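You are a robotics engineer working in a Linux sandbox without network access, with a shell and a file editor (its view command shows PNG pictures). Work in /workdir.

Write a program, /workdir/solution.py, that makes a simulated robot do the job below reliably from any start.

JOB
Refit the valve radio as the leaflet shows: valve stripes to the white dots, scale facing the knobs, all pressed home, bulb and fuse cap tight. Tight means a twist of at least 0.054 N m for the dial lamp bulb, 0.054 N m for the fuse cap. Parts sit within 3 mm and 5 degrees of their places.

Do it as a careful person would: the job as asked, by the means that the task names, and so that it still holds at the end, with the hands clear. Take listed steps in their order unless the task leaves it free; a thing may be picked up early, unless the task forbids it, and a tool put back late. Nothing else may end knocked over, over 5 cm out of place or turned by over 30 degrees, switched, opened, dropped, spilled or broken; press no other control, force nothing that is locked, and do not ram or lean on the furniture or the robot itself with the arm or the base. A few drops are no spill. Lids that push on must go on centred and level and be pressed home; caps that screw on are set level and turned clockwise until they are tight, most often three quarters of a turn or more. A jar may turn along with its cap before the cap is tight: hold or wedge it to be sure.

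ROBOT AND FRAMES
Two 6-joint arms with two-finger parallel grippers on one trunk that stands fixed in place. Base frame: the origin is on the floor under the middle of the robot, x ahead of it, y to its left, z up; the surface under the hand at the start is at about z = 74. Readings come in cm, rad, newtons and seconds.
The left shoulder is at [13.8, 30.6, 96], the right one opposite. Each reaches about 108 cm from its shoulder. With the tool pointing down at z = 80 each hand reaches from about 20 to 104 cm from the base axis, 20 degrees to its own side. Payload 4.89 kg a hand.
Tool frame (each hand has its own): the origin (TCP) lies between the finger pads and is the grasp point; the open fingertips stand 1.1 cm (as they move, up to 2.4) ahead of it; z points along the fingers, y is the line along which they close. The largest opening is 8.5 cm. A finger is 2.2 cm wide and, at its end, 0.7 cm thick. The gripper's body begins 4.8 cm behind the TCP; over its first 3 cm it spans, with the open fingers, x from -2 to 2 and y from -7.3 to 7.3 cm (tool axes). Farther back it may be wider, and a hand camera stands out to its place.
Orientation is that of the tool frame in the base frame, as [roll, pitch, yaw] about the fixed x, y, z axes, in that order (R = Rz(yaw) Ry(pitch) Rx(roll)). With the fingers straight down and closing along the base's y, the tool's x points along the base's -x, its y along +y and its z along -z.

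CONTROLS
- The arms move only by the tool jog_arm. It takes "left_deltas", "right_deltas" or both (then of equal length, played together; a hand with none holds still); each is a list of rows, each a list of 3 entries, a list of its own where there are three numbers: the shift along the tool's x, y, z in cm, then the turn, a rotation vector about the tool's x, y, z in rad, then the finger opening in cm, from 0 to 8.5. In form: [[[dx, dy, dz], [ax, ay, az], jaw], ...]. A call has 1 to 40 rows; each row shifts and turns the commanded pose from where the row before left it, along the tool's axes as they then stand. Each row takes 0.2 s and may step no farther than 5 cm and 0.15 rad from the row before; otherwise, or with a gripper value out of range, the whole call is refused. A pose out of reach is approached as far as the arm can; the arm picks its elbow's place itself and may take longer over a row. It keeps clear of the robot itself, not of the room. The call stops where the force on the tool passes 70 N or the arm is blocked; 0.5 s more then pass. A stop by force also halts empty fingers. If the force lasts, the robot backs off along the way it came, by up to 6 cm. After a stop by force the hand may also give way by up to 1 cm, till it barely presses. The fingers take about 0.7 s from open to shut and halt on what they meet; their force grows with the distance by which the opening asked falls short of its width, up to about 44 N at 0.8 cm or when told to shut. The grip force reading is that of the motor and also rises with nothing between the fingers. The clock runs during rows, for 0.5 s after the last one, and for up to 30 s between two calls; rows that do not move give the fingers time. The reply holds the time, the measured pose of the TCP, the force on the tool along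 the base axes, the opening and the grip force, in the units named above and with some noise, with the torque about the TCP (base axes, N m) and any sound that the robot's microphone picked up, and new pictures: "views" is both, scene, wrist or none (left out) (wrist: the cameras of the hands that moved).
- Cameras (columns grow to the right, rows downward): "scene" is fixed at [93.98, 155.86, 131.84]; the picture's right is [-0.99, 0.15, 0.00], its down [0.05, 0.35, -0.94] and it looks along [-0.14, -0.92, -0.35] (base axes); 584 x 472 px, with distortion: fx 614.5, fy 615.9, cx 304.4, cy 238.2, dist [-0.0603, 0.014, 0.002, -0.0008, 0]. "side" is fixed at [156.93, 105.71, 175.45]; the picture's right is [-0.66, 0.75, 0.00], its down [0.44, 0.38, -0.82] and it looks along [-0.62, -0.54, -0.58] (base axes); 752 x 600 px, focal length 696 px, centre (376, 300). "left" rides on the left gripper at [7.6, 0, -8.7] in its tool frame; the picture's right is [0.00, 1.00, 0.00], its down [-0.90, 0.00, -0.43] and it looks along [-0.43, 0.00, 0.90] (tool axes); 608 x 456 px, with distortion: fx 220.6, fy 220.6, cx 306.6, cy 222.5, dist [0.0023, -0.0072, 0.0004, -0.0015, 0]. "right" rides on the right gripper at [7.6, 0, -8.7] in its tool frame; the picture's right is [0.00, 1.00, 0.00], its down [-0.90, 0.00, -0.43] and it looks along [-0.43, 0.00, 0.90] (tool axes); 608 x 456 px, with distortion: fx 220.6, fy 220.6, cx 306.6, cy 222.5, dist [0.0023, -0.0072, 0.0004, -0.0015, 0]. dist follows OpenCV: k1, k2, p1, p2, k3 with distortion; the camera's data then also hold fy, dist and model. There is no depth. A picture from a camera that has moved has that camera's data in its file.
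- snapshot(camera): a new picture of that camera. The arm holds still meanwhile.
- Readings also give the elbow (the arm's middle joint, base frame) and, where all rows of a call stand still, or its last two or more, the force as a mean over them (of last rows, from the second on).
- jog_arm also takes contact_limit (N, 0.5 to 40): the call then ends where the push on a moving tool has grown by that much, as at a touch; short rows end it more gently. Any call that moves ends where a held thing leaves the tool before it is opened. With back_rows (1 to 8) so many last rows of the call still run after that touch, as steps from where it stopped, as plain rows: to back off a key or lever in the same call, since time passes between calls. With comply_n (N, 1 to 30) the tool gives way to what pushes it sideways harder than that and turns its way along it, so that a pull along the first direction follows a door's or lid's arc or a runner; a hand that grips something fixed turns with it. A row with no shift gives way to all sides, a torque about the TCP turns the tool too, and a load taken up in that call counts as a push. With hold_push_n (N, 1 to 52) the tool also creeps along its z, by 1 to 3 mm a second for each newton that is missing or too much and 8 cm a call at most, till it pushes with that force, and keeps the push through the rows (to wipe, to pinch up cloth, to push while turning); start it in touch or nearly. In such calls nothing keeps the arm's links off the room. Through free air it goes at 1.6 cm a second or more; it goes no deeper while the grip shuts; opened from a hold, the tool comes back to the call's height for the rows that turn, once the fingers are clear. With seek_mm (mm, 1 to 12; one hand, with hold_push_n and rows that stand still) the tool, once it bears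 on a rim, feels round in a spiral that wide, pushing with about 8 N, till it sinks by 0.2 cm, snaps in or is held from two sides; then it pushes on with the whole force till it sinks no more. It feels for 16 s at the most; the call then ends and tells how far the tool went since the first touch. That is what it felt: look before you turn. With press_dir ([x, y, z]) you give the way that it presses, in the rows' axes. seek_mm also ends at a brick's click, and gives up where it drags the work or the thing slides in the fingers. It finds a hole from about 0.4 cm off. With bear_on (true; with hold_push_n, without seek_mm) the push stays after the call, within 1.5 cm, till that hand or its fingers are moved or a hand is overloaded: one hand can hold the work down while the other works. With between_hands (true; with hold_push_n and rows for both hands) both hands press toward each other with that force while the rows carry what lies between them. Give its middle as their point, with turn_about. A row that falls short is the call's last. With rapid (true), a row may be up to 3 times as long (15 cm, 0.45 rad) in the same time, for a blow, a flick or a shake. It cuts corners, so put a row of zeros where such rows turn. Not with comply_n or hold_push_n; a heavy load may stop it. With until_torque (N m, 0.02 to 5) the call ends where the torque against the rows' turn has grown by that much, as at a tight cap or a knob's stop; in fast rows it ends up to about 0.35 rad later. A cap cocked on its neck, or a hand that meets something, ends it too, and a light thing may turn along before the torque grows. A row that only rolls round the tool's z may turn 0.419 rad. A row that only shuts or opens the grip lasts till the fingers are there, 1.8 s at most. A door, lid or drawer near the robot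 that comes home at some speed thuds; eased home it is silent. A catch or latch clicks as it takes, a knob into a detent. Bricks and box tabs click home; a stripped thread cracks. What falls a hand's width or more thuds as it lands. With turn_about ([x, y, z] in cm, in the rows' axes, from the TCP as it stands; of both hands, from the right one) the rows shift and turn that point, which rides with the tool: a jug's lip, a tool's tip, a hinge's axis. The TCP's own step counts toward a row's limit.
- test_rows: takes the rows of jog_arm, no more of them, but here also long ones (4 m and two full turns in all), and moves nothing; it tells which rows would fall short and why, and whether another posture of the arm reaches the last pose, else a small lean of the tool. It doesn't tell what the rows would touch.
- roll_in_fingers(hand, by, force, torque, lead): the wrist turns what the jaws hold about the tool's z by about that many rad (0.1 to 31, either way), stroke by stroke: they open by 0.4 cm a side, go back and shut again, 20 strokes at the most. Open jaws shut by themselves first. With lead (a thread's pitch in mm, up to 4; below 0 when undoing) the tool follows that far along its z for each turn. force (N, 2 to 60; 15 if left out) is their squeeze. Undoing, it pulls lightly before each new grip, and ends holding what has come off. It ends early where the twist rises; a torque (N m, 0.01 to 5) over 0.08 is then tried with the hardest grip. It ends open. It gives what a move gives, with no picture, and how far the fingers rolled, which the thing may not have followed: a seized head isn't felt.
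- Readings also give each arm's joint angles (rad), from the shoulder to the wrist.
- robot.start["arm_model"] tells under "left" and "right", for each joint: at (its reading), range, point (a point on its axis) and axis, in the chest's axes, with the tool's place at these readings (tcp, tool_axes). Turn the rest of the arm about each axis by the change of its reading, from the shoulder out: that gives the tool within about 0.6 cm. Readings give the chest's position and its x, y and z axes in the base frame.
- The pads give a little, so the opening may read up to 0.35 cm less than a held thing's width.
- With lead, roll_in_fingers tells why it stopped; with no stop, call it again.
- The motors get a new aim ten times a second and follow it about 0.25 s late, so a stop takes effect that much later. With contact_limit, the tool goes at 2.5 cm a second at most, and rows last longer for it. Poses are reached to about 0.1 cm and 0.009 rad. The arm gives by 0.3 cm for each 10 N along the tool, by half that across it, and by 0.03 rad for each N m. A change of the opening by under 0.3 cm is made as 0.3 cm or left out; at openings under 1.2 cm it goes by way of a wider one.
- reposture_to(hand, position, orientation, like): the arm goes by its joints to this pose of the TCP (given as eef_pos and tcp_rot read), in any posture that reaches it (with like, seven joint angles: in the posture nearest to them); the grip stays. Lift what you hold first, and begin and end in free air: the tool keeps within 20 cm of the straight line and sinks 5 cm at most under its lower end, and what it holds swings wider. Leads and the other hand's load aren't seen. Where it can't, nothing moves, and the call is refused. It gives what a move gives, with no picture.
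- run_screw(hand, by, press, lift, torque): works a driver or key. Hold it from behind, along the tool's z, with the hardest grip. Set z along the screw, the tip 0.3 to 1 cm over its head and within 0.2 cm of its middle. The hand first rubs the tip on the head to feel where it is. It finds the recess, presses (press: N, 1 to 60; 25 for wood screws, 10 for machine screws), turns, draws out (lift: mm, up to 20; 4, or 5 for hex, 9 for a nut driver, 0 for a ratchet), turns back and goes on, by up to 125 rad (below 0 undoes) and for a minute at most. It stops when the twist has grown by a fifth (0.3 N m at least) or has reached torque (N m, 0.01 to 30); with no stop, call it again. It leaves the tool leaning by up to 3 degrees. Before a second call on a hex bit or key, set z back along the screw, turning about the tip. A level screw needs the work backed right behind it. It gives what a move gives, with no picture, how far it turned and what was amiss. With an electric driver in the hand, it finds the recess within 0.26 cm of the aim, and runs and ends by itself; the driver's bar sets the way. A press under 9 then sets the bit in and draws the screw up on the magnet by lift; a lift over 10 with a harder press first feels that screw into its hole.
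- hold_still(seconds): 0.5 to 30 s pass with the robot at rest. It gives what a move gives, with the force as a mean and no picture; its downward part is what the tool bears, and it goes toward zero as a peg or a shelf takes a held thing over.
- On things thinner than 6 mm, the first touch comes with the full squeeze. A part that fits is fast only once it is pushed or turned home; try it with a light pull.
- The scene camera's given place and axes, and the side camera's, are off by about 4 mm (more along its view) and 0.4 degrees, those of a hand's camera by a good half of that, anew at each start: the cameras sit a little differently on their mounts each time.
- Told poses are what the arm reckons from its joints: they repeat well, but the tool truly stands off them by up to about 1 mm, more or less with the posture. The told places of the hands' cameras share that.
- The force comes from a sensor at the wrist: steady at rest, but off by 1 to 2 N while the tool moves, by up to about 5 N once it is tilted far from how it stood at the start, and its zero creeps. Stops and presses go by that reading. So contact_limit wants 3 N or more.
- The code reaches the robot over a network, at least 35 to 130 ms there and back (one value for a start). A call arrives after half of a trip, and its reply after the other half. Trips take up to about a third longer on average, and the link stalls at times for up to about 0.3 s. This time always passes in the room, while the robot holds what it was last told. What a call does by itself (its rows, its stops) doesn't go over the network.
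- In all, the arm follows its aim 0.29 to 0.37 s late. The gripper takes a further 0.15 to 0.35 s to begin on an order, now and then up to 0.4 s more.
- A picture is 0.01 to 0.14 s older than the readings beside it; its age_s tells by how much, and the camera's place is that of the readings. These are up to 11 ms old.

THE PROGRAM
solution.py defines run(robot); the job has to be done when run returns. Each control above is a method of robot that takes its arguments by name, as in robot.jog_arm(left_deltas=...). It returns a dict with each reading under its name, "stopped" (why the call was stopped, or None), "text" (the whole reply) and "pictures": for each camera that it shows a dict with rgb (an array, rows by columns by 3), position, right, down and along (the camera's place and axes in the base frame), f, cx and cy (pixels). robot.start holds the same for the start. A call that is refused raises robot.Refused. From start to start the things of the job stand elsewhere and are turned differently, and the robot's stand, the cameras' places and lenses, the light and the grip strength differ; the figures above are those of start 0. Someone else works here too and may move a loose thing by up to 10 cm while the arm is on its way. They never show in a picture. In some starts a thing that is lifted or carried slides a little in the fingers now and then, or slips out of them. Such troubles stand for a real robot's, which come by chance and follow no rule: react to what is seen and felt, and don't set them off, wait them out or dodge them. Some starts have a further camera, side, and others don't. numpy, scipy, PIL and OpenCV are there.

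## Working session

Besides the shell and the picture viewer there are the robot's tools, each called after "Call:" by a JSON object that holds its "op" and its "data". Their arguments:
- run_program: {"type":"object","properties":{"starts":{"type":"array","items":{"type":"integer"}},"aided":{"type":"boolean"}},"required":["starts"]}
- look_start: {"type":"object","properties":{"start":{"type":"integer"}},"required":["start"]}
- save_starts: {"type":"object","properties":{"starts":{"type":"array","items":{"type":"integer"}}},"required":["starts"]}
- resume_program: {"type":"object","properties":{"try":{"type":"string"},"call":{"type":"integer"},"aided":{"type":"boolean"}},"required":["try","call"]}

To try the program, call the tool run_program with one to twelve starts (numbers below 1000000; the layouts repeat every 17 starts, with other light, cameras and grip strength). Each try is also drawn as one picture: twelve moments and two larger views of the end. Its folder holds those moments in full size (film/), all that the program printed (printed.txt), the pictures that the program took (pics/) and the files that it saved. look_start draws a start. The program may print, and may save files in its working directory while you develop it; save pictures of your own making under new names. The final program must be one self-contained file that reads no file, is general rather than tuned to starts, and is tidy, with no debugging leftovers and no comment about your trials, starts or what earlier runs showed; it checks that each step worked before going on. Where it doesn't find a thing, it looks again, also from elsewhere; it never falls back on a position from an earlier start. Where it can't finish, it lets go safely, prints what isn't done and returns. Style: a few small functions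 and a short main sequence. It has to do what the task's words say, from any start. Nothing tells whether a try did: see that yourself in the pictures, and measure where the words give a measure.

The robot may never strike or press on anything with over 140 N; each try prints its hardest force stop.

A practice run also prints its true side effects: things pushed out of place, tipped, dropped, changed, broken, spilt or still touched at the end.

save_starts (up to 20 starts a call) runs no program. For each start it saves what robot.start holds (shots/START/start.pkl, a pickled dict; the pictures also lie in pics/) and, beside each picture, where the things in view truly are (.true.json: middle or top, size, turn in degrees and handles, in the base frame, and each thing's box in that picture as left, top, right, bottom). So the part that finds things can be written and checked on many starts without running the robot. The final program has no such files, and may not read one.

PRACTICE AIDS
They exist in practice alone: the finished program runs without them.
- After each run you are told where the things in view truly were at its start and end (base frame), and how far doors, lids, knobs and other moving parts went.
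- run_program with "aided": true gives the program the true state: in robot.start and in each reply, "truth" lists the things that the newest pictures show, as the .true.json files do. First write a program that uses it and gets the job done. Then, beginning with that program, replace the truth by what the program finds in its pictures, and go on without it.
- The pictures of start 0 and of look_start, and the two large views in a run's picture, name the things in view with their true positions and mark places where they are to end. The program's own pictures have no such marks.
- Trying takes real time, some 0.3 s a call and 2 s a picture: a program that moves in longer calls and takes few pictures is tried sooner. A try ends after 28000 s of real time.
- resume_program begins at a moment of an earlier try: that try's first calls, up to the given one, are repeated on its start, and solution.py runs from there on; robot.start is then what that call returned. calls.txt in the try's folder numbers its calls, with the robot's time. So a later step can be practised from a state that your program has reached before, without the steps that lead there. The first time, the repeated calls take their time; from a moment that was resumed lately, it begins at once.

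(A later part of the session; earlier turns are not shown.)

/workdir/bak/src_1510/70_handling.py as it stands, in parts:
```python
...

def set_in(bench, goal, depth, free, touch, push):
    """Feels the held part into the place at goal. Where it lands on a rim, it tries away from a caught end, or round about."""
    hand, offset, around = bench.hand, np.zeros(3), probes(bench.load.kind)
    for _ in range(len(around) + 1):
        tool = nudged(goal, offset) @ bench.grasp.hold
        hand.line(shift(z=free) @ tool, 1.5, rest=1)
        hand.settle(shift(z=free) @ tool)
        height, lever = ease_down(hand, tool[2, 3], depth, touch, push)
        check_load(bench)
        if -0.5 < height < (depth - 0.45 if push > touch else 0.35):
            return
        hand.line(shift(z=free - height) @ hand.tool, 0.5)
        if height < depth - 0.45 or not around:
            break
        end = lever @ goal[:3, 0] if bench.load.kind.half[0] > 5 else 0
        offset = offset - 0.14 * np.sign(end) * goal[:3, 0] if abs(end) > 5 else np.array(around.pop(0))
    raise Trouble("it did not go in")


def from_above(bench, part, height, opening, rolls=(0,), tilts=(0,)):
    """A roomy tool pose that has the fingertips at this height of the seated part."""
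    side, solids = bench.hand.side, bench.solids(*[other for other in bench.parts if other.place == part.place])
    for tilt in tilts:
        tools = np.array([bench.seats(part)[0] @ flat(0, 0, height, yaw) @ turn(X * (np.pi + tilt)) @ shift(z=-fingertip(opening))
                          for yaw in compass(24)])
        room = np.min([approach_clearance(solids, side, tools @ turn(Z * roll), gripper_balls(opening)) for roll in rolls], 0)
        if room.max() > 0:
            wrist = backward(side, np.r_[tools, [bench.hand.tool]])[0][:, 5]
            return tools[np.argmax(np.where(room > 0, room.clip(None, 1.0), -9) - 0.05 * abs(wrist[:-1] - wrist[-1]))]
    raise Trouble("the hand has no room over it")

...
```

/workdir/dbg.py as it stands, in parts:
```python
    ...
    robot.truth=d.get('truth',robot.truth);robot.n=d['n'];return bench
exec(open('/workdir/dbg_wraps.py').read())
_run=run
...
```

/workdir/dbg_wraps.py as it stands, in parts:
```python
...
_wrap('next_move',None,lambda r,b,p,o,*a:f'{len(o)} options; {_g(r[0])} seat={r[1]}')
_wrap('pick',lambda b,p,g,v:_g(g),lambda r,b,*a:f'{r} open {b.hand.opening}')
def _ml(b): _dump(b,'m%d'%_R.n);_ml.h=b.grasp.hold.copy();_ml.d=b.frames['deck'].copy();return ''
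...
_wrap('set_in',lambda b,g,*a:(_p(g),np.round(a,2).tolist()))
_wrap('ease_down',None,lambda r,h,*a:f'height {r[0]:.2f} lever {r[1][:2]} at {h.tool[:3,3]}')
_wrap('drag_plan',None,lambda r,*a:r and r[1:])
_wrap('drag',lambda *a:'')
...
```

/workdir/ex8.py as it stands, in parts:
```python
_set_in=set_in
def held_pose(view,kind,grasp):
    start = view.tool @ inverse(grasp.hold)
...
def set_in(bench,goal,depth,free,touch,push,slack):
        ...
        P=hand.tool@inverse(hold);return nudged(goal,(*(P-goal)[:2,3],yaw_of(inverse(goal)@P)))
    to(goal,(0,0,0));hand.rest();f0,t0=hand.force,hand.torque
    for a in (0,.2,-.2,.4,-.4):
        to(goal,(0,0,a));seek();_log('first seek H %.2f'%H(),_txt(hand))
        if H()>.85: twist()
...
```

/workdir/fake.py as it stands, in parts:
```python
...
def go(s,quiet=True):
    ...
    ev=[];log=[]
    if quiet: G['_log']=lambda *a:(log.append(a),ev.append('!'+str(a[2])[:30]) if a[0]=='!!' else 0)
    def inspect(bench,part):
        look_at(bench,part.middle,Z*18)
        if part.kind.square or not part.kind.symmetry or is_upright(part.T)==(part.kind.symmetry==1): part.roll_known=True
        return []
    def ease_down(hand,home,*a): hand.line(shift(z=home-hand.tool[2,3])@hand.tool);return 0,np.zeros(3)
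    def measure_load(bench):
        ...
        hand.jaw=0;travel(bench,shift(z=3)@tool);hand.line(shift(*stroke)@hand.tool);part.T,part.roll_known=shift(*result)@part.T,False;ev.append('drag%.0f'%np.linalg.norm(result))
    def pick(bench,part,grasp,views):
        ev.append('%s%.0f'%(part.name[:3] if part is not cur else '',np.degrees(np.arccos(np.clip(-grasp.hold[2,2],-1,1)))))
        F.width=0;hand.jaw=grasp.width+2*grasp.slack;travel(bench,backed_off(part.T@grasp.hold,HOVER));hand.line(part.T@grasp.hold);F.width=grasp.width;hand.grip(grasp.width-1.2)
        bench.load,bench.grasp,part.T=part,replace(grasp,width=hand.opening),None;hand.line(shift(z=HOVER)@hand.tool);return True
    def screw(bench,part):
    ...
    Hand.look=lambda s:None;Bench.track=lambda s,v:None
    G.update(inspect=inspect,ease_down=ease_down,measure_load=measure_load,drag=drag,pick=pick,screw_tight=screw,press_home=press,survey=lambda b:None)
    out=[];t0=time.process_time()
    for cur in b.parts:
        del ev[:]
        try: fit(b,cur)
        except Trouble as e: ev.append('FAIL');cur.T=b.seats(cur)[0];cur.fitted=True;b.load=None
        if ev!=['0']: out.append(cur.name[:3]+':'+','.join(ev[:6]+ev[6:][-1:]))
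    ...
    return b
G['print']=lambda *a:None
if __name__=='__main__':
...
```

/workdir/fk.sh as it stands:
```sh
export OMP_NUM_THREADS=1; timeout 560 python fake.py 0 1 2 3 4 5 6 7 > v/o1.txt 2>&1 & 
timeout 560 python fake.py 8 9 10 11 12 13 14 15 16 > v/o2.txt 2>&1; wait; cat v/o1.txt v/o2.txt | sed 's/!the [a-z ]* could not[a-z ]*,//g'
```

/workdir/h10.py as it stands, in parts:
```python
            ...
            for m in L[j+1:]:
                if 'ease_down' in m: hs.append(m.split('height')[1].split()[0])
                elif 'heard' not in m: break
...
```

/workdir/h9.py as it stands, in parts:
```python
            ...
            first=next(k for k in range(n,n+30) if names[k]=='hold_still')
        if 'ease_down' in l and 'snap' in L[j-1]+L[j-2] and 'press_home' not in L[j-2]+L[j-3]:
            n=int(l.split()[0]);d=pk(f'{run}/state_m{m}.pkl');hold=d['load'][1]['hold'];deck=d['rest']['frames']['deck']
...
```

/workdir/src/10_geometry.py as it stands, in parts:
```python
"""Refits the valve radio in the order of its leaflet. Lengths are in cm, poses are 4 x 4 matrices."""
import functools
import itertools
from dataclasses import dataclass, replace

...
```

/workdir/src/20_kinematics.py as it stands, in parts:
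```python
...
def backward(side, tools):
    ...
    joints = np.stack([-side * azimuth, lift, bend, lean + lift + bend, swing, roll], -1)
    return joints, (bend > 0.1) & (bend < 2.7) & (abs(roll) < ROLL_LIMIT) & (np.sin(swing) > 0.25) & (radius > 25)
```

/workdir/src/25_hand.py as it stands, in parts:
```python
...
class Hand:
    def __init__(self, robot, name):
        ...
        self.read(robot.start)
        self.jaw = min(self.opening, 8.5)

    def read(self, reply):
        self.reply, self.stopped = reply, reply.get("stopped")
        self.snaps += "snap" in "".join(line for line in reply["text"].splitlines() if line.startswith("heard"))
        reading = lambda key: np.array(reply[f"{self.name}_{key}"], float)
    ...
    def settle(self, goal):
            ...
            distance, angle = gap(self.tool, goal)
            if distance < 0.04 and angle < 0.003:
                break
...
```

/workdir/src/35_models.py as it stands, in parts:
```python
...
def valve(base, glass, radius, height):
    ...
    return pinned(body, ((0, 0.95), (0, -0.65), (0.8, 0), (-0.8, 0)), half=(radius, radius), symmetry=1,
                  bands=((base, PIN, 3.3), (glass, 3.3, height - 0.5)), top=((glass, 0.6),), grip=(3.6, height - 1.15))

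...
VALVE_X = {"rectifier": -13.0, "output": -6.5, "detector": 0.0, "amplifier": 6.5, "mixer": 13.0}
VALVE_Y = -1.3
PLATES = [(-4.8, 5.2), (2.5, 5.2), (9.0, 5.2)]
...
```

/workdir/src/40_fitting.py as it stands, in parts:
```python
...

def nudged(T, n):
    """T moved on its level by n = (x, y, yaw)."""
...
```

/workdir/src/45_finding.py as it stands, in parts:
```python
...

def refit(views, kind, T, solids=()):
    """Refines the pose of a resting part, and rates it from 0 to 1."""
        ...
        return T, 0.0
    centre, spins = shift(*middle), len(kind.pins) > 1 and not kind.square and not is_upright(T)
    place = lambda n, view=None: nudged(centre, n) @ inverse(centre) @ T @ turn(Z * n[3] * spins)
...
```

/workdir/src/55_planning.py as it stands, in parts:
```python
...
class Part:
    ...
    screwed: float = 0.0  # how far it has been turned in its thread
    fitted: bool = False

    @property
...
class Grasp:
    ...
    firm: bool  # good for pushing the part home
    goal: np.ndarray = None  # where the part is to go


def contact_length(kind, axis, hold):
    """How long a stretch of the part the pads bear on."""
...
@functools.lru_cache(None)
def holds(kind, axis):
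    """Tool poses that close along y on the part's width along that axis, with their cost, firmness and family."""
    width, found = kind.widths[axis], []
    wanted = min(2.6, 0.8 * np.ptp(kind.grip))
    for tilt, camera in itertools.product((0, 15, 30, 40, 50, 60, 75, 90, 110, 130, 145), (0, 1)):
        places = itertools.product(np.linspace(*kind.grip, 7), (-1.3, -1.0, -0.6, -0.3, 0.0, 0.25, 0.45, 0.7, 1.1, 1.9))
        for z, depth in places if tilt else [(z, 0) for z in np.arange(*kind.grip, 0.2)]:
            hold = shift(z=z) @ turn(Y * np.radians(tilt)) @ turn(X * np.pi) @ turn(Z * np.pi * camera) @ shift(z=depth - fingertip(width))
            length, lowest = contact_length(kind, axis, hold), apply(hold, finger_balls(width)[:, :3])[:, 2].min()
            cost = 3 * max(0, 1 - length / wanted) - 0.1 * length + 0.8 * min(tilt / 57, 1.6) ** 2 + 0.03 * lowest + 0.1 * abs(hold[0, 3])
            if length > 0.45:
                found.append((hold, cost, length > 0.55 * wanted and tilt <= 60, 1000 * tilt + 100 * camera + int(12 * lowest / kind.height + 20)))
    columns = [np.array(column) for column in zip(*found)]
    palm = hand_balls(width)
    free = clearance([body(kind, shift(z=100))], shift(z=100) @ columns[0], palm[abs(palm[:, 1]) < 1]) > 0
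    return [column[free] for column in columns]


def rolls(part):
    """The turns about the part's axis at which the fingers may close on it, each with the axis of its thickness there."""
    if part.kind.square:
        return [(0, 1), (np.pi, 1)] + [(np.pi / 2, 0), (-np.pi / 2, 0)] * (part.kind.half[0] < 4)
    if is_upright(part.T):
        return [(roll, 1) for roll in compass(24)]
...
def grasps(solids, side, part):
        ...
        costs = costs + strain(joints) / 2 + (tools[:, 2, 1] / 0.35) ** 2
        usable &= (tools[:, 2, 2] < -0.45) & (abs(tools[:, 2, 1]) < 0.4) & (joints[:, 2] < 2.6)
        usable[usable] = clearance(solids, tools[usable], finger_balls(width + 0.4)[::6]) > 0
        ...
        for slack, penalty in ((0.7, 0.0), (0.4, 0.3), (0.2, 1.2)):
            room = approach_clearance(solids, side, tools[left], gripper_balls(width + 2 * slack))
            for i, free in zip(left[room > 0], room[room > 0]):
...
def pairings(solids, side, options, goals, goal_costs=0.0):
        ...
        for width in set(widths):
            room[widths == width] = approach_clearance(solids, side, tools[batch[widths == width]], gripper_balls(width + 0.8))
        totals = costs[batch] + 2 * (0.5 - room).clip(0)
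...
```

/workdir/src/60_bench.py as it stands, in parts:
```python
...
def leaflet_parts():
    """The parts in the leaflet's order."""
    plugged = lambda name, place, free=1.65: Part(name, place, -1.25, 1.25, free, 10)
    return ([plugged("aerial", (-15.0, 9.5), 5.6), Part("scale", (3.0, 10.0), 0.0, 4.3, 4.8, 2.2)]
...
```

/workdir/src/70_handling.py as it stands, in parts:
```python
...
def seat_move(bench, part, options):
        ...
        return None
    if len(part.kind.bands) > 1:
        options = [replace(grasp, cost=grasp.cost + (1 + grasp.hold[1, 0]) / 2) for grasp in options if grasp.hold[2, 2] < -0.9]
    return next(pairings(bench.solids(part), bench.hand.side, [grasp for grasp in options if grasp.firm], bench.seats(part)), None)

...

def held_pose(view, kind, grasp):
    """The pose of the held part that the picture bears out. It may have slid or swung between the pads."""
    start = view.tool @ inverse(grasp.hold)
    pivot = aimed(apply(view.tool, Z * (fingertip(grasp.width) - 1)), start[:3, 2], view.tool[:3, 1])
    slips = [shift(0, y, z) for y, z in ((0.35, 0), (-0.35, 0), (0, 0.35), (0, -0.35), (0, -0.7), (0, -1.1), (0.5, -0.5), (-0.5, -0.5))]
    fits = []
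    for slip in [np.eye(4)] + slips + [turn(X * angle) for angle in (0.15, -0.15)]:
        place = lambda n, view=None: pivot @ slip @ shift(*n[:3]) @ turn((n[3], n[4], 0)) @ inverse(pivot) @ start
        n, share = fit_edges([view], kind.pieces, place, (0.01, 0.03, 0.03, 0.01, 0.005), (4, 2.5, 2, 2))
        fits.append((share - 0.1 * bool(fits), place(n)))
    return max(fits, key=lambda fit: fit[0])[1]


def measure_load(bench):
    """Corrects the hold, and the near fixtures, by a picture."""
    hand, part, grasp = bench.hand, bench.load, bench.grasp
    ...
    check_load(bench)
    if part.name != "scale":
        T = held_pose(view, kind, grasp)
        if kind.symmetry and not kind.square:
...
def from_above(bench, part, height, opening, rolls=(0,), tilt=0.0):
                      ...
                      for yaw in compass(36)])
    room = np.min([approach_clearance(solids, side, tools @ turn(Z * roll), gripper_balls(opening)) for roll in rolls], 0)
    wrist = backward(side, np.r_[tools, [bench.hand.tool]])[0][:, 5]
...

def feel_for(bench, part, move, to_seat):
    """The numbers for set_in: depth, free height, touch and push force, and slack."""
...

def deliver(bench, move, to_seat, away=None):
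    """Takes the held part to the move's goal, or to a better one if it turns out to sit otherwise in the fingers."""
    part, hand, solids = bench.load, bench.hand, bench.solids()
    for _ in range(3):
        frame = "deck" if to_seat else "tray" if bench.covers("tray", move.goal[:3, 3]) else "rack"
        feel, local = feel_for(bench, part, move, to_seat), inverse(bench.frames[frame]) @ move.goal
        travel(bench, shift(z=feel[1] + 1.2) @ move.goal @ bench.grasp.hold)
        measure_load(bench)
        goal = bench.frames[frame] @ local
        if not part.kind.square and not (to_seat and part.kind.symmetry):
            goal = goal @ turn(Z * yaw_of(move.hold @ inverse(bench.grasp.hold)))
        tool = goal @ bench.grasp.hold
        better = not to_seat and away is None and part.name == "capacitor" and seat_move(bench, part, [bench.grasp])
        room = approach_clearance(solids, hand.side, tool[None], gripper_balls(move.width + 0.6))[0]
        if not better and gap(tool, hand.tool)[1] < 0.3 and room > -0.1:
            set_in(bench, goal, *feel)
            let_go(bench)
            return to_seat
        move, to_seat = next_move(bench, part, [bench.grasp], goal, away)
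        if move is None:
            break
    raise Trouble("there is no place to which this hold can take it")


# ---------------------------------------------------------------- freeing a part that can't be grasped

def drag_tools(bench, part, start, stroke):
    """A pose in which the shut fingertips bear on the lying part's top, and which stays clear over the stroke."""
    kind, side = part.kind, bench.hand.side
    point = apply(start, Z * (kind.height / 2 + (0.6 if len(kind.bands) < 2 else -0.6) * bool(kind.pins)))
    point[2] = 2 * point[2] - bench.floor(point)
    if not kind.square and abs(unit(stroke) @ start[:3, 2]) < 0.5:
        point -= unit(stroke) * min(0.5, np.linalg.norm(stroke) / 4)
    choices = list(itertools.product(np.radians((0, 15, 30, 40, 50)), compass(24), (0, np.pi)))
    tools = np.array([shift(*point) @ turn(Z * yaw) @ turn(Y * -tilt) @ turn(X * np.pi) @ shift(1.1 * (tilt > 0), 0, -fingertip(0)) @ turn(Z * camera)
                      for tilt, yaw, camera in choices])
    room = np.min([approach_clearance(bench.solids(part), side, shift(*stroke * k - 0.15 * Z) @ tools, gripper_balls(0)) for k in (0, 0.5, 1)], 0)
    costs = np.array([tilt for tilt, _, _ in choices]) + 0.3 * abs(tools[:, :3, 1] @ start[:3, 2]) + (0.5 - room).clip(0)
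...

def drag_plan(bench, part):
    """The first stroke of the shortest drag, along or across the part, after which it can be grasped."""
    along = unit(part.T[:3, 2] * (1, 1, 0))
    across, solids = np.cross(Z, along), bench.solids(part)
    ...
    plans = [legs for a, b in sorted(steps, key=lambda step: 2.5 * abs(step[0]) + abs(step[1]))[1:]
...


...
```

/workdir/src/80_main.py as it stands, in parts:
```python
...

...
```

```bash
cd /workdir && cat > e1.py <<'E'
from ed import *
# ---- kinematics, hand
sub('20','''    return joints, (bend > 0.1) & (bend < 2.7) & (abs(roll) < ROLL_LIMIT) & (np.sin(swing) > 0.25) & (radius > 25)''',
'''    unfolded = (bend < 2.7) & (joints[:, 3] < 3.95) & (radius > 25)
    return joints, unfolded & (bend > 0.1) & (abs(roll) < ROLL_LIMIT) & (np.sin(swing) > 0.25)''')
sub('25','''        self.jaw = min(self.opening, 8.5)
''','''        self.jaw, self.zero = min(self.opening, 8.5), (self.force, self.torque)
''')
sub('25','''        self.reply, self.stopped = reply, reply.get("stopped")
''','''        self.reply, self.stopped = reply, reply.get("stopped") or "out of reach" * ("out of reach" in reply["text"])
''')
sub('25','distance < 0.04 and angle < 0.003','distance < 0.06 and angle < 0.004')
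fn('25','.rest','''
    def tare(self):
        """Takes the readings at rest as those of a tool that touches nothing."""
        self.read(self.robot.hold_still(seconds=0.5))
        self.zero = self.force, self.torque

    def bear(self, poses, force, **options):
        """Runs through the poses while pushing straight down."""
        return self.play(poses, hold_push_n=max(1.0, force + self.zero[0][2]), press_dir=(-self.tool[2, :3]).tolist(), **options)

    def seek(self):
        """Feels round for a hole under the held part; gives how far the tool sank after its first touch."""
        self.bear([self.tool] * 3, 10, seek_mm=4)
        return -self.reply.get(f"the {self.name} tool went since the first touch", (0, 0, 0))[2]
''')
# ---- solids
fn('50','approach_clearance','''
def corner_clearance(solids, tools, opening):
    """How far the solids' sharp top corners, which may fit between the balls, stay from the fingers."""
    points = np.concatenate([apply(T, patch(0, 0, 2 * x, 2 * y) + z * Z) for T, (x, y, z), rounding in solids if not rounding])
    local = (points - tools[:, None, :3, 3]) @ tools[:, :3, :3]
    local[..., 1] = abs(local[..., 1])
    inner, tip = shift(0, opening / 2, 100 + fingertip(opening)), 100 * Z
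    finger = [block(inner, (-1.1, 1.1), (0, 0.72), (-3.7, 0)), block(inner, (-0.8, 0.8), (0, 1.38), (-3.7, -0.6))]
    return distances(finger, local + tip).min(1) - 0.1


def approach_clearance(solids, side, tools, opening):
    """The least clearance on the way down to each pose."""
    least = np.minimum(arm_clearance(solids, side, tools), arm_clearance(solids, side, backed_off(tools, HOVER)))
    for distance in (0, 0.8, 2.0, 4.0, HOVER):
        clear = least > -0.2
        moved = backed_off(tools[clear], distance)
        least[clear] = np.minimum(least[clear], clearance(solids, moved, gripper_balls(opening)))
        if distance < 1:
            least[clear] = np.minimum(least[clear], corner_clearance(solids, moved, opening))
    return least
''')
sub('50','''    inner, tip = shift(0, opening / 2, 100 + fingertip(opening)), 100 * Z
''','''    inner = shift(0, opening / 2, 100 + fingertip(opening))
''')
sub('50','local + tip','local + 100 * Z')
# ---- planning
sub('35','VALVE_Y = -1.3','VALVE_Y = -1.25')
sub('35','grip=(3.6, height - 1.15))','grip=(1.6, height - 1.15))')
sub('55','from dataclasses','from dataclasses',0) if 0 else None
sub('55','''    fitted: bool = False
''','''    snags: tuple = ()  # tool poses at which taking it failed
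    fitted: bool = False
''')
sub('55','''    goal: np.ndarray = None  # where the part is to go
''','''    goal: np.ndarray = None  # where the part is to go
    origin: np.ndarray = None  # the tool's pose when the part was taken
''')
fn('55','contact_length','''
def contact_heights(kind, axis, hold):
    """The heights on the part, 0.1 apart, at which the pads bear on it."""
    tip = fingertip(kind.widths[axis])
    across = np.arange(0.1 - min(kind.half[1 - axis], 1.5), min(kind.half[1 - axis], 1.5), 0.2) if kind.square else (-0.2, 0, 0.2)
    along = np.arange(*kind.grip, 0.1)
    x, _, ahead = apply(inverse(hold), corners(across, (0,), along)).T
    return along[((abs(x) < 1.1) & (ahead < tip) & (ahead > tip - 3.7)).reshape(-1, len(along)).sum(0) >= 3]
''')
fn('55','holds','''
def holds(kind, axis):
    """Tool poses that close along y on the part's width along that axis, with their cost, firmness and family.

    A valve's base is good enough for moving it about."""
    width, found = kind.widths[axis], []
    base = kind.bands[0][2] if len(kind.bands) > 1 else 0.0
    wanted = min(2.6, 0.8 * (kind.grip[1] - max(kind.grip[0], base + 0.3)))
    for tilt, camera in itertools.product((0, 15, 30, 40, 50, 60, 75, 90, 110, 130, 145), (0, 1)):
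        places = itertools.product(np.linspace(*kind.grip, 11 if base else 7), (-1.3, -1.0, -0.6, -0.3, 0.0, 0.25, 0.45, 0.7, 1.1, 1.9))
        for z, depth in places if tilt else [(z, 0) for z in np.arange(*kind.grip, 0.2)]:
            hold = shift(z=z) @ turn(Y * np.radians(tilt)) @ turn(X * np.pi) @ turn(Z * np.pi * camera) @ shift(z=depth - fingertip(width))
            heights, lowest = contact_heights(kind, axis, hold), apply(hold, finger_balls(width)[:, :3])[:, 2].min()
            length, on_base = 0.1 * len(heights), (heights < base + 0.25).any()
            cost = 3 * max(0, 1 - length / wanted) - 0.1 * length + 0.8 * min(tilt / 57, 1.6) ** 2 + 0.03 * lowest + 0.1 * abs(hold[0, 3])
            if length > 0.45:
                found.append((hold, cost + 1.5 * on_base, length > 0.55 * wanted and tilt <= 60 and not on_base,
                              1000 * tilt + 100 * camera + int(12 * lowest / kind.height + 20)))
    columns = [np.array(column) for column in zip(*found)]
    palm = hand_balls(width)
    free = clearance([body(kind, shift(z=100))], shift(z=100) @ columns[0], palm[abs(palm[:, 1]) < 1]) > 0
    return [column[free] for column in columns]
''')
sub('55','''        usable &= (tools[:, 2, 2] < -0.45)''','''        for snag in part.snags:
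            costs = costs + 2.5 * (np.linalg.norm(tools[:, :3, 3] - snag[:3, 3], axis=1) < 1.0) * (tools[:, :3, 2] @ snag[:3, 2] > 0.97)
        usable &= (tools[:, 2, 2] < -0.45)''')
sub('55','tools[left], gripper_balls(width + 2 * slack))','tools[left], width + 2 * slack)')
sub('55','tools[batch[widths == width]], gripper_balls(width + 0.8))','tools[batch[widths == width]], width + 0.8)')
sub('45','def refit(views, kind, T, solids=()):','def refit(views, kind, T, solids=(), rolling=True):')
sub('45','shift(*middle), len(kind.pins) > 1 and','shift(*middle), rolling and len(kind.pins) > 1 and')
sub('40','''def nudged(T, n):''','''def edge_support(view, pieces, T):
    """How much of the outline, above all of its stretches that run across the picture, lies on edges."""
    points, normals = outline(view, pieces, T, 1.5)
    if not len(points):
        return 0.0
    pixels = view.project(apply(T, points))
    edges, weights = nearest_edges(view, pixels, normals, 2)
    return np.average(weights * np.exp(-(dot(edges - pixels, normals) / 1.3) ** 2), weights=normals[:, 1] ** 2 + 1e-3)


def nudged(T, n):''')
# ---- handling
sub('70','''    if len(part.kind.bands) > 1:
        options = [replace(grasp, cost=grasp.cost + (1 + grasp.hold[1, 0]) / 2) for grasp in options if grasp.hold[2, 2] < -0.9]
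''','''    if part.kind.symmetry and not part.kind.square:
        options = [replace(grasp, cost=grasp.cost + (1 + grasp.hold[1, 0]) / 2 * (part.kind.symmetry == 1))
                   for grasp in options if grasp.hold[2, 2] < -0.9]
''')
fn('70','pick','''
def close_in(bench, part, grasp, views):
    """Brings the open fingers over the part and corrects its pose by one more picture; tells whether the grasp still has room."""
    hand = bench.hand
    hand.jaw = grasp.width + 2 * grasp.slack
    travel(bench, backed_off(part.T @ grasp.hold, HOVER))
    view = hand.look()
    bench.track(view)
    solids = bench.solids(part)
    T = refit(views + [view], part.kind, part.T, solids, rolling=False)[0]
    if gap(T, part.T)[0] > 0.6 or is_missing(view, part.kind, T, solids):
        raise Trouble("it is no longer where it was")
    part.T = T
    return approach_clearance(solids, hand.side, (T @ grasp.hold)[None], hand.jaw)[0] > -0.05


def pick(bench, part, grasp):
    """Lifts the part; tells whether it came free."""
    hand, tool = bench.hand, part.T @ grasp.hold
    hand.line(backed_off(tool, HOVER - 1), rest=1)
    hand.settle(backed_off(tool, HOVER - 1))
    if hand.play(between(hand.tool, backed_off(tool, 1.5), 0.5) + between(backed_off(tool, 1.5), tool, 0.25), contact_limit=6):
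        hand.settle(tool)
    short = gap(hand.tool, tool)[0]
    if short < 0.35:
        hand.grip(grasp.width - 1.2)
    if short >= 0.35 or abs(hand.opening - grasp.width) > min(0.4, 0.7 * grasp.width):
        part.snags += (tool,)
        hand.grip(grasp.width + 2 * grasp.slack)
        raise Trouble("the fingers did not close on it" if short < 0.35 else "the fingers met something on their way down")
    tool = backed_off(tool, short * (short > 0.1))
    bench.load, bench.grasp = part, replace(grasp, width=hand.opening, hold=inverse(part.T) @ tool, origin=tool)
    here, part.T = part.T, None
    if not hand.line(shift(z=1.6) @ tool, 0.3, contact_limit=10) and bench.is_holding():
        hand.line(tool, 0.3, contact_limit=6)
        let_go(bench, here)
        return False
    check_load(bench)
    hand.line(shift(z=HOVER) @ tool, 2.0)
    check_load(bench)
    return True
''')
fn('70','held_pose','''
def held_pose(view, kind, grasp):
    """Where the picture puts the held part, its height aside. It may have slid the way that is down, or was when it was taken."""
    start = view.tool @ inverse(grasp.hold)
    pivot = aimed(apply(view.tool, Z * (fingertip(grasp.width) - 1)), start[:3, 2], view.tool[:3, 1])
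    ray, was_down = unit(pivot[:3, 3] - view.camera[:3, 3]), view.tool[:3, :3] @ -grasp.origin[2, :3]
    slides = [(0.0, Z)] + list(itertools.product(np.arange(0.3, 1.6, 0.2), [-Z] + [was_down] * int(was_down[2] > -0.9)))
    fits = []
    for length, way in slides:
        place = lambda n, view=None: shift(*length * way) @ pivot @ shift(*n[:3]) @ turn((n[3], n[4], 0)) @ inverse(pivot) @ start
        n = fit_edges([view], kind.pieces, place, (0.01, 0.015, 0.015, 0.005, 0.005), (3, 2))[0]
        doubt = 4 * n[:3] @ n[:3] + (length > 0) * (0.15 + 0.03 * length + 0.1 * (way @ ray) ** 8)
        fits.append((edge_support(view, kind.pieces, place(n)) - doubt, shift(z=-length * way[2]) @ place(n)))
    return max(fits, key=lambda fit: fit[0])[1]
''')
sub('70','''    if part.name != "scale":
        T = held_pose''','''    if min(kind.half) > 0.7 or kind.pins or grasp.hold[2, 2] > -0.9:
        T = held_pose''')
fn('70','let_go','''
def let_go(bench, T):
    hand = bench.hand
    bench.load.T, bench.load = T, None
    hand.grip(bench.grasp.width + 0.8)
    hand.play(between(hand.tool, backed_off(hand.tool, 1.5), 0.75) + between(backed_off(hand.tool, 1.5), backed_off(hand.tool, HOVER), 2.5))
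''')
fn('70','ease_down','''
def ease_down(hand, home, limit, rim=0.0, axis=None):
    """Lowers the tool toward the height home, giving way, till it snaps in or pushes with the limit. It is slow near home and rim.

    Gives the height over home at which it ends, and the way from the TCP to where it then bears."""
    snaps = hand.snaps
    for count in range(70):
        force, torque, height = hand.force - hand.zero[0], hand.torque - hand.zero[1], hand.tool[2, 3] - home
        room = height if height < rim - 0.45 else height - rim
        if force[2] > limit or height < -0.7 or hand.snaps > snaps and force[2] > 10:
            break
        eased = give_way(hand, force, torque, axis) @ hand.tool
        if force[2] < 1.5 and room > 0.6:
            hand.line(shift(z=0.3 - room) @ eased, 0.2, rest=1, contact_limit=4)
        else:
            strained = count < 30 and (gap(eased, hand.tool)[1] > 0.01 or np.linalg.norm(force[:2]) > 4)
            hand.line(shift(z=-0.03 if strained else -np.clip(0.025 * (limit + 1 - force[2]), 0.1, 0.25)) @ eased, rest=1)
    hand.line(shift(z=0.022 * max(0, force[2] - 2)) @ hand.tool)
    return height, 100 * np.cross(Z, torque) / max(force[2], 1)
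''')
fn('70','probes','''
def hover(hand, tool):
    """Brings the tool to the pose from above, or as near as it gets without touching."""
    above = shift(z=max(0.0, hand.tool[2, 3] - tool[2, 3])) @ tool
    if hand.play(between(hand.tool, above, 1.0) + between(above, tool, 0.3) + [tool], contact_limit=5):
        hand.settle(tool)
    else:
        hand.line(shift(z=0.4) @ hand.tool)
    hand.tare()


def feel_socket(bench, home):
    """Feels the pins into their holes; tells whether they went in."""
    hand, kind = bench.hand, bench.load.kind
    sunk = hand.seek()
    rim = max(hand.tool[2, 3] + sunk, home + PIN)
    for twist in (0.2, -0.4) * (not kind.square):
        if hand.tool[2, 3] > rim - 0.45:
            axis = shift(*(hand.tool @ inverse(bench.grasp.hold))[:3, 3])
            turns = [axis @ turn(Z * angle) @ inverse(axis) @ hand.tool for angle in np.linspace(0, twist, 1 + int(abs(twist) / 0.033))]
            if not hand.bear([hand.tool] * 5 + turns, 9, until_torque=0.15) or hand.tool[2, 3] < rim - 0.3:
                hand.seek()
    return hand.tool[2, 3] < rim - 0.5


def probes(bench, goal, keyed):
    """Offsets (x, y, roll) to try in turn where the held part does not find its place at once."""
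    kind, grasp = bench.load.kind, bench.grasp
    across = unit((goal @ grasp.hold)[:3, 1] * (1, 1, 0))
    along = np.cross(Z, across)
    sizes = [(Z, roll) for roll in {1: (0.3,), 2: (0.4, 0.8, 1.2, 1.55)}[kind.symmetry]] if keyed and not kind.square else []
    sizes += [(across, 0.15), (along, 0.15)] * (kind.half[0] > 5) + [(along, 0.3), (across, 0.3)]
    sizes += [(along, 0.75), (along, 1.2)] * int(grasp.origin[2, :3] @ (goal @ grasp.hold)[2, :3] < 0.9)
    offsets = [sign * size * way for way, size in sizes for sign in (1, -1)]
    tools = np.array([nudged(goal, offset) @ grasp.hold for offset in offsets])
    room = approach_clearance(bench.solids(), bench.hand.side, shift(z=0.5) @ tools, grasp.width + 0.6)
    return [offset for offset, free in zip(offsets, room) if free > -0.1]
''')
fn('70','set_in','''
def set_in(bench, goal, depth, free, touch, push):
    """Feels the held part into the place at goal, where a miss would stop it depth higher, and pushes it down.

    It may sit lower in the fingers than is known. The scale tries away from an end that is caught."""
    hand, kind, hold = bench.hand, bench.load.kind, bench.grasp.hold
    keyed = len(kind.pins) > 1 and bench.covers("deck", goal[:3, 3])
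    home, offset, around = (goal @ hold)[2, 3], np.zeros(3), probes(bench, goal, keyed)
    for _ in range(len(around) + 4):
        hover(hand, shift(z=free) @ nudged(goal, offset) @ hold)
        end = 0.0
        if keyed:
            is_in = feel_socket(bench, home)
        else:
            height, lever = ease_down(hand, home, touch, depth)
            is_in, end = -0.6 < height < depth - 0.45 or not depth, lever @ goal[:3, 0] * (kind.half[0] > 5)
            if height >= depth - 0.45 > 0 and kind.half[0] < 5:
                hand.seek()
                is_in = "sank" in hand.stopped and hand.tool[2, 3] > home - 0.6
        check_load(bench)
        if is_in:
            ease_down(hand, home, push, axis=(hand.tool @ inverse(hold))[:3, 3] if keyed else None)
            return
        free = max(free, hand.tool[2, 3] - home + 0.4)
        hand.line(shift(z=home + free - hand.tool[2, 3]) @ hand.tool, 0.5)
        if abs(end) <= 5 and not around:
            break
        offset = offset - 0.14 * np.sign(end) * goal[:3, 0] if abs(end) > 5 else around.pop(0)
    raise Trouble("it did not go in")
''')
sub('70','tools @ turn(Z * roll), gripper_balls(opening))','tools @ turn(Z * roll), opening)')
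fn('70','feel_for','''
def feel_for(bench, part, goal, to_seat):
    """The numbers for set_in: depth, free height, touch and push force."""
    if to_seat:
        return part.depth, part.free, part.touch, part.touch if not part.pressed else 27 if bench.grasp.hold[2, 2] < -0.8 else 18
    sunk = 4.3 if part.name == "scale" else bench.floor(goal[None, :3, 3])[0] - goal[2, 3]
    return (sunk, sunk + 0.4, 3, 3) if sunk > 0.5 else (0, 0.6, 2.2, 2.2)
''')
fn('70','deliver','''
def deliver(bench, move, to_seat, away=None):
    """Takes the held part to the move's goal, or to another one if it turns out to sit otherwise in the fingers."""
    part, hand, solids = bench.load, bench.hand, bench.solids()
    for _ in range(3):
        frame = "deck" if to_seat else "tray" if bench.covers("tray", move.goal[:3, 3]) else "rack"
        feel, local = feel_for(bench, part, move.goal, to_seat), inverse(bench.frames[frame]) @ move.goal
        travel(bench, shift(z=feel[1] + 1.7) @ move.goal @ bench.grasp.hold)
        measure_load(bench)
        goal = bench.frames[frame] @ local
        if not part.kind.square and not (to_seat and part.kind.symmetry):
            goal = goal @ turn(Z * yaw_of(move.hold @ inverse(bench.grasp.hold)))
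        tool = goal @ bench.grasp.hold
        if gap(tool, hand.tool)[1] < 0.3 and approach_clearance(solids, hand.side, tool[None], move.width + 0.6)[0] > -0.1:
            set_in(bench, goal, *feel)
            let_go(bench, goal)
            return to_seat
        move, to_seat = next_move(bench, part, [bench.grasp], goal, away)
        if move is None:
            break
    raise Trouble("there is no place to which this hold can take it")


def put_back(bench):
    """Sets the held part down where it was taken from."""
    hand, part, grasp = bench.hand, bench.load, bench.grasp
    goal = grasp.origin @ inverse(grasp.hold)
    feel = feel_for(bench, part, goal, bench.covers("deck", goal[:3, 3]))
    travel(bench, shift(z=feel[1] + 1.7) @ grasp.origin)
    try:
        set_in(bench, goal, *feel)
    except Trouble:
        ease_down(hand, grasp.origin[2, 3], 3)
    let_go(bench, goal)
''')
sub('70','@ tools, gripper_balls(0)) for k','@ tools, 0.0) for k')
sub('70','''    hand.line(shift(z=0.6) @ tool, 1.0, rest=1)
    if hand.line(shift(z=-0.5)''','''    hand.line(shift(z=0.6) @ tool, 1.0, rest=1)
    hand.tare()
    if hand.line(shift(z=-0.5)''')
sub('70','''    hand.play([hand.tool] * 3 + between(hand.tool, end, max(0.2, np.linalg.norm(stroke) / 30)) + [end] * 2,
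              hold_push_n=4, press_dir=(-hand.tool[2, :3]).tolist())
''','''    hand.bear([hand.tool] * 3 + between(hand.tool, end, max(0.2, np.linalg.norm(stroke) / 30)) + [end] * 2, 3.5)
''')
fn('70','advance','''
def in_the_way(bench, part):
    """The nearest loose part that can be grasped, or else the nearest of all."""
    apart = lambda other: distances([body(other.kind, other.T)], part.middle[None] + 0.5 * Z, 20, table=False)[0]
    others = sorted((other for other in bench.parts if other is not part and other.T is not None and not other.fitted), key=apart)
    others = [other for other in others if apart(other) < 14]
    return next((other for other in others if grasps(bench.solids(other), bench.hand.side, other)), others[0] if others else None)


def advance(bench, part, away=None):
    """Handles the part once: drags it free, clears a neighbour away or carries it on. Tells whether it is in its seat."""
    views = inspect(bench, part)
    for _ in range(3):
        options = grasps(bench.solids(part), bench.hand.side, part)
        move, to_seat = next_move(bench, part, options, part.T, away)
        if not move or close_in(bench, part, move, views):
            break
    if move and pick(bench, part, move):
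        return deliver(bench, move, to_seat, away)
    if move and gap(part.T, bench.seats(part)[0])[0] > 1.0:
        raise Trouble("it is held fast")
    if move:
        return True
    plan = None if is_upright(part.T) or len(options) > 30 else drag_plan(bench, part)
    if plan:
        drag(bench, part, *plan)
        return False
    other = in_the_way(bench, part) if away is None else None
    if other is None:
        raise Trouble("the fingers can't get at it")
    advance(bench, other, part.middle)
    return False
''')
sub('70','''    apart = lambda other: distances([body(other.kind, other.T)], part.middle[None] + 0.5 * Z, 20, table=False)[0]
''','''    apart = lambda other: np.linalg.norm((other.middle - part.middle)[:2])
''')
sub('70','apart(other) < 14','apart(other) < 17')
# ---- main
fn('80','press_home','''
def press_home(bench, part):
    """Presses on the part's top with shut fingers, lightly where it only has to be felt."""
    hand, tools = bench.hand, (from_above(bench, part, part.kind.height, 0.0, tilt=tilt) for tilt in (0, 0.15, 0.3))
    tool = next((tool for tool in tools if tool is not None), None)
    if tool is None:
        raise Trouble("the hand has no room over it")
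    hand.grip(0.0)
    travel(bench, shift(z=2.5) @ tool)
    hover(hand, shift(z=1.3) @ tool)
    snaps = hand.snaps
    height, _ = ease_down(hand, tool[2, 3], 12 if part.pressed else 5)
    if part.pressed and height < 0.85:
        height, _ = ease_down(hand, tool[2, 3], 45)
    hand.line(shift(z=3) @ tool, 1.0)
    if hand.snaps == snaps and not -0.4 < height < 0.22:
        raise Trouble("it does not sit home")
''')
sub('80','''    hand.rest()
    zero = hand.torque[2]
''','''    hand.tare()
''')
sub('80','hand.torque[2] - zero > 0.1','hand.torque[2] - hand.zero[1][2] > 0.1')
fn('80','recover','''
def recover(bench):
    """Gets the hand empty and clear after a step went wrong."""
    hand, part = bench.hand, bench.load
    hand.play([hand.tool])
    if bench.is_holding():
        move = hole_move(bench, part, [bench.grasp])
        with contextlib.suppress(Trouble):
            if move:
                deliver(bench, move, False, away=np.zeros(3))
        if bench.is_holding():
            put_back(bench)
    elif part:
        part.T, bench.load = lying(part.kind, *hand.tool[:2, 3], TABLE_Z + min(part.kind.half), 0), None
    hand.line(backed_off(hand.tool, max(0.0, 86 - hand.tool[2, 3])), 1.5)
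''')
sub('80','elif part.pressed and bench.hand.snaps == snaps:','elif bench.hand.snaps == snaps:')
sub('80','for _ in range(16):\n        try','for _ in range(20):\n        try')
sub('10','import functools','import contextlib\nimport functools')
sub('60','Part(name, place, -1.25, 1.25, free, 10)','Part(name, place, -1.25, 1.25, free, 8)')
E
python e1.py && grep -n "\.rest(\|gripper_balls\|hand.stopped" src/*.py
```

```text
src/50_solids.py:67:def gripper_balls(opening):
src/50_solids.py:121:        least[clear] = np.minimum(least[clear], clearance(solids, moved, gripper_balls(opening)))
src/60_bench.py:38:        left = "left the tool" in (self.hand.stopped or "")
src/65_looking.py:22:    balls = gripper_balls(hand.opening if bench.load else max(hand.jaw, hand.opening))
src/65_looking.py:34:                raise Trouble(f"the arm was stopped on its way ({hand.stopped})")
src/65_looking.py:51:    usable[usable] = clearance(bench.solids() + [slab(shift(z=TALL - 1.5), 400, 400)], tools[usable], gripper_balls(8.5)) > 1.5
src/65_looking.py:95:        room = np.minimum(clearance(bench.solids(), tools, gripper_balls(8.5)) - 1.5, arm_clearance(bench.solids(), hand.side, tools))
src/70_handling.py:238:                is_in = "sank" in hand.stopped and hand.tool[2, 3] > home - 0.6
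src/80_main.py:51:        tight = bool(hand.stopped) and part.screwed > 6 and final_twist(hand, width)
src/80_main.py:52:        if tight or hand.stopped:
```

```bash
cd /workdir && cat > e2.py <<'E'
from ed import *
sub('70','    if min(kind.half) > 0.7 or kind.pins or grasp.hold[2, 2] > -0.9:','    if min(kind.half) > 0.7:')
sub('80','height < 0.85','height < 1.0')
sub('60','(self.hand.stopped or "")','self.hand.stopped')
fn('70','feel_socket','''
def feel_socket(bench, home):
    """Feels the pins into their holes, with a twist each way for a round part; tells whether they went in."""
    hand, kind = bench.hand, bench.load.kind
    sunk = hand.seek()
    level = max(hand.tool[2, 3] + sunk, home + bench.load.depth) - 0.42
    for twist in (0.2, -0.4) * (not kind.square):
        if hand.tool[2, 3] > level:
            axis = shift(*(hand.tool @ inverse(bench.grasp.hold))[:3, 3])
            turns = [axis @ turn(Z * angle) @ inverse(axis) @ hand.tool for angle in np.linspace(0, twist, 1 + int(abs(twist) / 0.033))]
            if not hand.bear([hand.tool] * 5 + turns, 9, until_torque=0.15) or hand.tool[2, 3] < level + 0.15:
                hand.seek()
    return hand.tool[2, 3] < level
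''')
sub('70','goal, bench.covers("deck", goal[:3, 3]))\n    travel','goal, gap(goal, bench.seats(part)[0])[0] < 1.5)\n    travel')
sub('70','(0, 15, 30, 40, 50)), compass(24)','(0, 15, 30, 40, 50, 60)), compass(24)')
fn('70','drag_plan','''
def drag_plan(bench, part):
    """The first stroke of the shortest drag, along or across the part, after which it can be grasped.

    The rack's sides guide a part that lies nearly along them."""
    solids, centre = bench.solids(part), shift(*part.middle)
    askew = (yaw_of(bench.frames["rack"]) - np.arctan2(part.T[1, 2], part.T[0, 2]) + np.pi / 4) % (np.pi / 2) - np.pi / 4
    starts = [part.T] + [centre @ turn(Z * askew) @ inverse(centre) @ part.T] * int(0.03 < abs(askew) < 0.3)
    steps = itertools.product((0, 0.8, -0.8, 1.5, -1.5, 2.5, -2.5, 4, -4), (0, *(s * d for d in (1.5, 3, 5, 7, 10, 13, 16, 19, 22, 25) for s in (1, -1))))
    for (a, b), start in itertools.product(sorted(steps, key=lambda step: 2.5 * abs(step[0]) + abs(step[1]))[1:], starts):
        along = unit(start[:3, 2] * (1, 1, 0))
        across = np.cross(Z, along)
        gearing = lambda leg: 1 if part.kind.square or abs(leg @ along) > 0.1 else 2
        for legs in [[a * across, b * along], [b * along, a * across]] if a and b else [[a * across + b * along]]:
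            stops = [shift(*offset) @ start for offset in np.cumsum([0 * Z] + legs, 0)]
            way = [T for A, B in zip(stops, stops[1:]) for T in between(A, B, 1.5)]
            if bench.on_table(middle_of(part.kind, stops[-1])) and all(bench.has_room(part, T, 0.3) for T in way):
                strokes = [leg * gearing(leg) * min(1, (10 if gearing(leg) == 1 else 1.6) / np.linalg.norm(leg)) for leg in legs]
                if any(grasp.slack > 0.3 for grasp in grasps(solids, bench.hand.side, replace(part, T=stops[-1]))):
                    tools = [drag_tools(bench, part, T, stroke) for T, stroke in zip([part.T] + stops[1:], strokes)]
                    if all(tool is not None for tool in tools):
                        return tools[0], strokes[0], strokes[0] / gearing(legs[0])
    return None
''')
# debug wrappers
sub('dbg_wraps.py',"_wrap('pick',lambda b,p,g,v:_g(g)","_wrap('close_in',None,lambda r,b,p,*a:f'{r} {_p(p.T)} {_err(p)}')\n_wrap('Hand.seek',None,lambda r,h:'sunk %.2f at %s %s'%(r,h.tool[:3,3],h.stopped[:50]))\n_wrap('feel_socket',None,lambda r,b,home:'%s H %.2f %s'%(r,b.hand.tool[2,3]-home,_p(b.hand.tool@inverse(b.grasp.hold))))\n_wrap('put_back',lambda b:'')\n_wrap('pick',lambda b,p,g:_g(g)")
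sub('dbg_wraps.py',"lambda r,h,*a:f'height","lambda r,h,*a,**k:f'height")
sub('dbg_wraps.py',"_wrap('drag_plan'","_wrap('in_the_way',None,lambda r,*a:r and r.name)\n_wrap('drag_plan'")
sub('fake.py',"def ease_down(hand,home,*a): hand.line(shift(z=home-hand.tool[2,3])@hand.tool);return 0,np.zeros(3)","def ease_down(hand,home,*a,**k): hand.line(shift(z=home-hand.tool[2,3])@hand.tool);return 0,np.zeros(3)\n    def close_in(bench,part,grasp,views): F.width=0;hand.jaw=grasp.width+2*grasp.slack;travel(bench,backed_off(part.T@grasp.hold,HOVER));return True")
sub('fake.py',"def pick(bench,part,grasp,views)","def pick(bench,part,grasp)")
sub('fake.py',"replace(grasp,width=hand.opening),None","replace(grasp,width=hand.opening,origin=hand.tool),None")
sub('fake.py',"G.update(inspect=inspect,","G.update(inspect=inspect,close_in=close_in,feel_socket=lambda b,h:True,")
E
python e2.py && ./mk.sh "upto=19,troubles=3" && time bash fk.sh
```

```text
0 aer:40 coi:drag7,drag10,drag2,90,40 coi:out60,out0,out0,out0,out0,out0,FAIL cap:90,50,15 bul:60,s1.5 det:30,0 rec:drag2,drag1,drag3,90,30,0 mix:drag5,drag1,110,60,0 amp:60,0 plu:drag2,75,30 fus:0,s2.6 t1064 cpu189
UNREACHABLE ROW [104.79  43.79  80.37]
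UNREACHABLE ROW [104.79  43.79  83.37]
1 aer:30 coi:drag1,drag1,drag1,drag1,drag1,drag1,FAIL coi:90,60 cap:90,50,0 bul:plu90,90,60,s1.5 out:50,0 rec:mix30,drag5,drag2,drag1,110,50,0 amp:90,50,0 plu:40 fus:0,s2.6 t832 cpu75
UNREACHABLE ROW [99.09 38.15 83.54]
2 aer:30 coi:90,50 cap:rec15,drag3,mix90,FAIL bul:90,60,s1.5 det:60,0 out:30,0 mix:50,0 amp:30,0 plu:30 fus:0,s2.6 t637 cpu82
8 aer:30 coi:40 coi:90,50 cap:110,60,0 bul:90,60,s1.5 out:90,50,0 rec:50,0 mix:drag10,drag10,30,0 amp:110,60,0 plu:90,60 fus:0,s2.6 t672 cpu89
real	9m20.021s
user	18m22.860s
sys	0m1.519s
```

```bash
cd /workdir && cat > pf.py <<'E'
from rp import *
import cProfile,pstats
for k in ('mixer','output','capacitor','coil can','plug'): print(k,len(holds(KINDS[k],1)[0]))
run,b=ST(29,47,'n457');G['_log']=lambda *a:None
p=b.parts[6]
pr=cProfile.Profile();pr.enable();t=time.time();r=drag_plan(b,p);pr.disable();print(r and r[1:],time.time()-t)
pstats.Stats(pr).sort_stats('cumtime').print_stats(14)
for i in (10,8):
    t=time.time();o=grasps(b.solids(b.parts[i]),1,b.parts[i]);t1=time.time();m=next_move(b,b.parts[i],o,b.parts[i].T);print(len(o),t1-t,time.time()-t1)
E
OMP_NUM_THREADS=1 python pf.py 2>&1 | cut -c1-150 | grep -v "^$"
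```

```text
mixer 1462
output 1486
capacitor 936
coil can 1318
plug 1162
None 5.6490232944488525
         5488584 function calls in 5.649 seconds
   Ordered by: cumulative time
   List reduced from 191 to 14 due to restriction <14>
   ncalls  tottime  percall  cumtime  percall filename:lineno(function)
        1    0.000    0.000    5.649    5.649 /workdir/dbg.py:43(g)
        1    0.018    0.018    5.649    5.649 /workdir/src/70_handling.py:323(drag_plan)
       42    0.050    0.001    3.467    0.083 /workdir/src/55_planning.py:87(grasps)
      630    0.023    0.000    2.741    0.004 /workdir/src/50_solids.py:115(approach_clearance)
     7496    1.249    0.000    2.452    0.000 /workdir/src/50_solids.py:33(distances)
     1813    0.001    0.000    1.784    0.001 {built-in method builtins.all}
     2168    0.002    0.000    1.783    0.001 /workdir/src/70_handling.py:338(<genexpr>)
     1615    0.020    0.000    1.782    0.001 /workdir/src/60_bench.py:86(has_room)
     1260    0.017    0.000    1.118    0.001 /workdir/src/50_solids.py:86(arm_clearance)
     3361    0.040    0.000    1.033    0.000 /workdir/src/50_solids.py:80(clearance)
     1616    0.025    0.000    0.971    0.001 /workdir/src/60_bench.py:28(solids)
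    55849    0.215    0.000    0.944    0.000 /workdir/src/50_solids.py:6(block)
   548680    0.557    0.000    0.557    0.000 {method 'reduce' of 'numpy.ufunc' objects}
    29089    0.031    0.000    0.523    0.000 /workdir/src/50_solids.py:21(body)
2 0.35088324546813965 7.635119438171387
353 0.8952007293701172 0.9115369319915771
```

```bash
cd /workdir && python - <<'E'
from ed import *
sub('fake.py',"        look_at(bench,part.middle,Z*18)\n","        if len(ev)>9 or len(ev)>1 and ev[-1]==ev[-2] and ev[-1][0]=='!': raise KeyError\n        look_at(bench,part.middle,Z*18)\n")
sub('fake.py',"except Trouble as e: ev.append('FAIL');","except (Trouble,KeyError) as e: pickle.dump(first,open(f'v/f_{s}_{b.parts.index(cur)}.pkl','wb'));ev.append('FAIL');")
sub('fake.py',"        del ev[:]\n","        del ev[:];first=[(p.T,p.fitted) for p in b.parts],b.frames,b.bystanders,b.rim,side\n")
sub('fake.py',"G['print']=lambda *a:None","G['print']=lambda *a:G['_log']('!!','',*a)\ndef load(s,i):\n    L,fr,by,rim,side=pk(f'v/f_{s}_{i}.pkl');F=Replay(side);G['_R']=G['_Rec'](F);b=Bench(Hand(G['_R'],F.nm));b.frames,b.bystanders,b.rim=fr,by,rim\n    for p,(T,f) in zip(b.parts,L): p.T,p.fitted=T,f\n    return b,b.parts[i]")
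sub('fake.py',"ev.append('!'+str(a[2])[:30]) if a[0]=='!!' else 0","ev.append('!'+str(a[2])[-14:]) if a[:2]==('!!','') else 0")
sub('50','''        clear = least > -0.2
''','''        clear = least > -0.2
        if not clear.any():
            break
''')
sub('50','''    least = np.minimum(arm_clearance''','''    if not len(tools):
        return np.zeros(0)
    least = np.minimum(arm_clearance''')
E
rm -f v/f_*; sed -i 's/timeout 560/timeout 1500/g' fk.sh; time bash fk.sh
```

```text
Still running in the background as job /tmp/bash_jobs.1000/51025d529973 (pid 9350).
```

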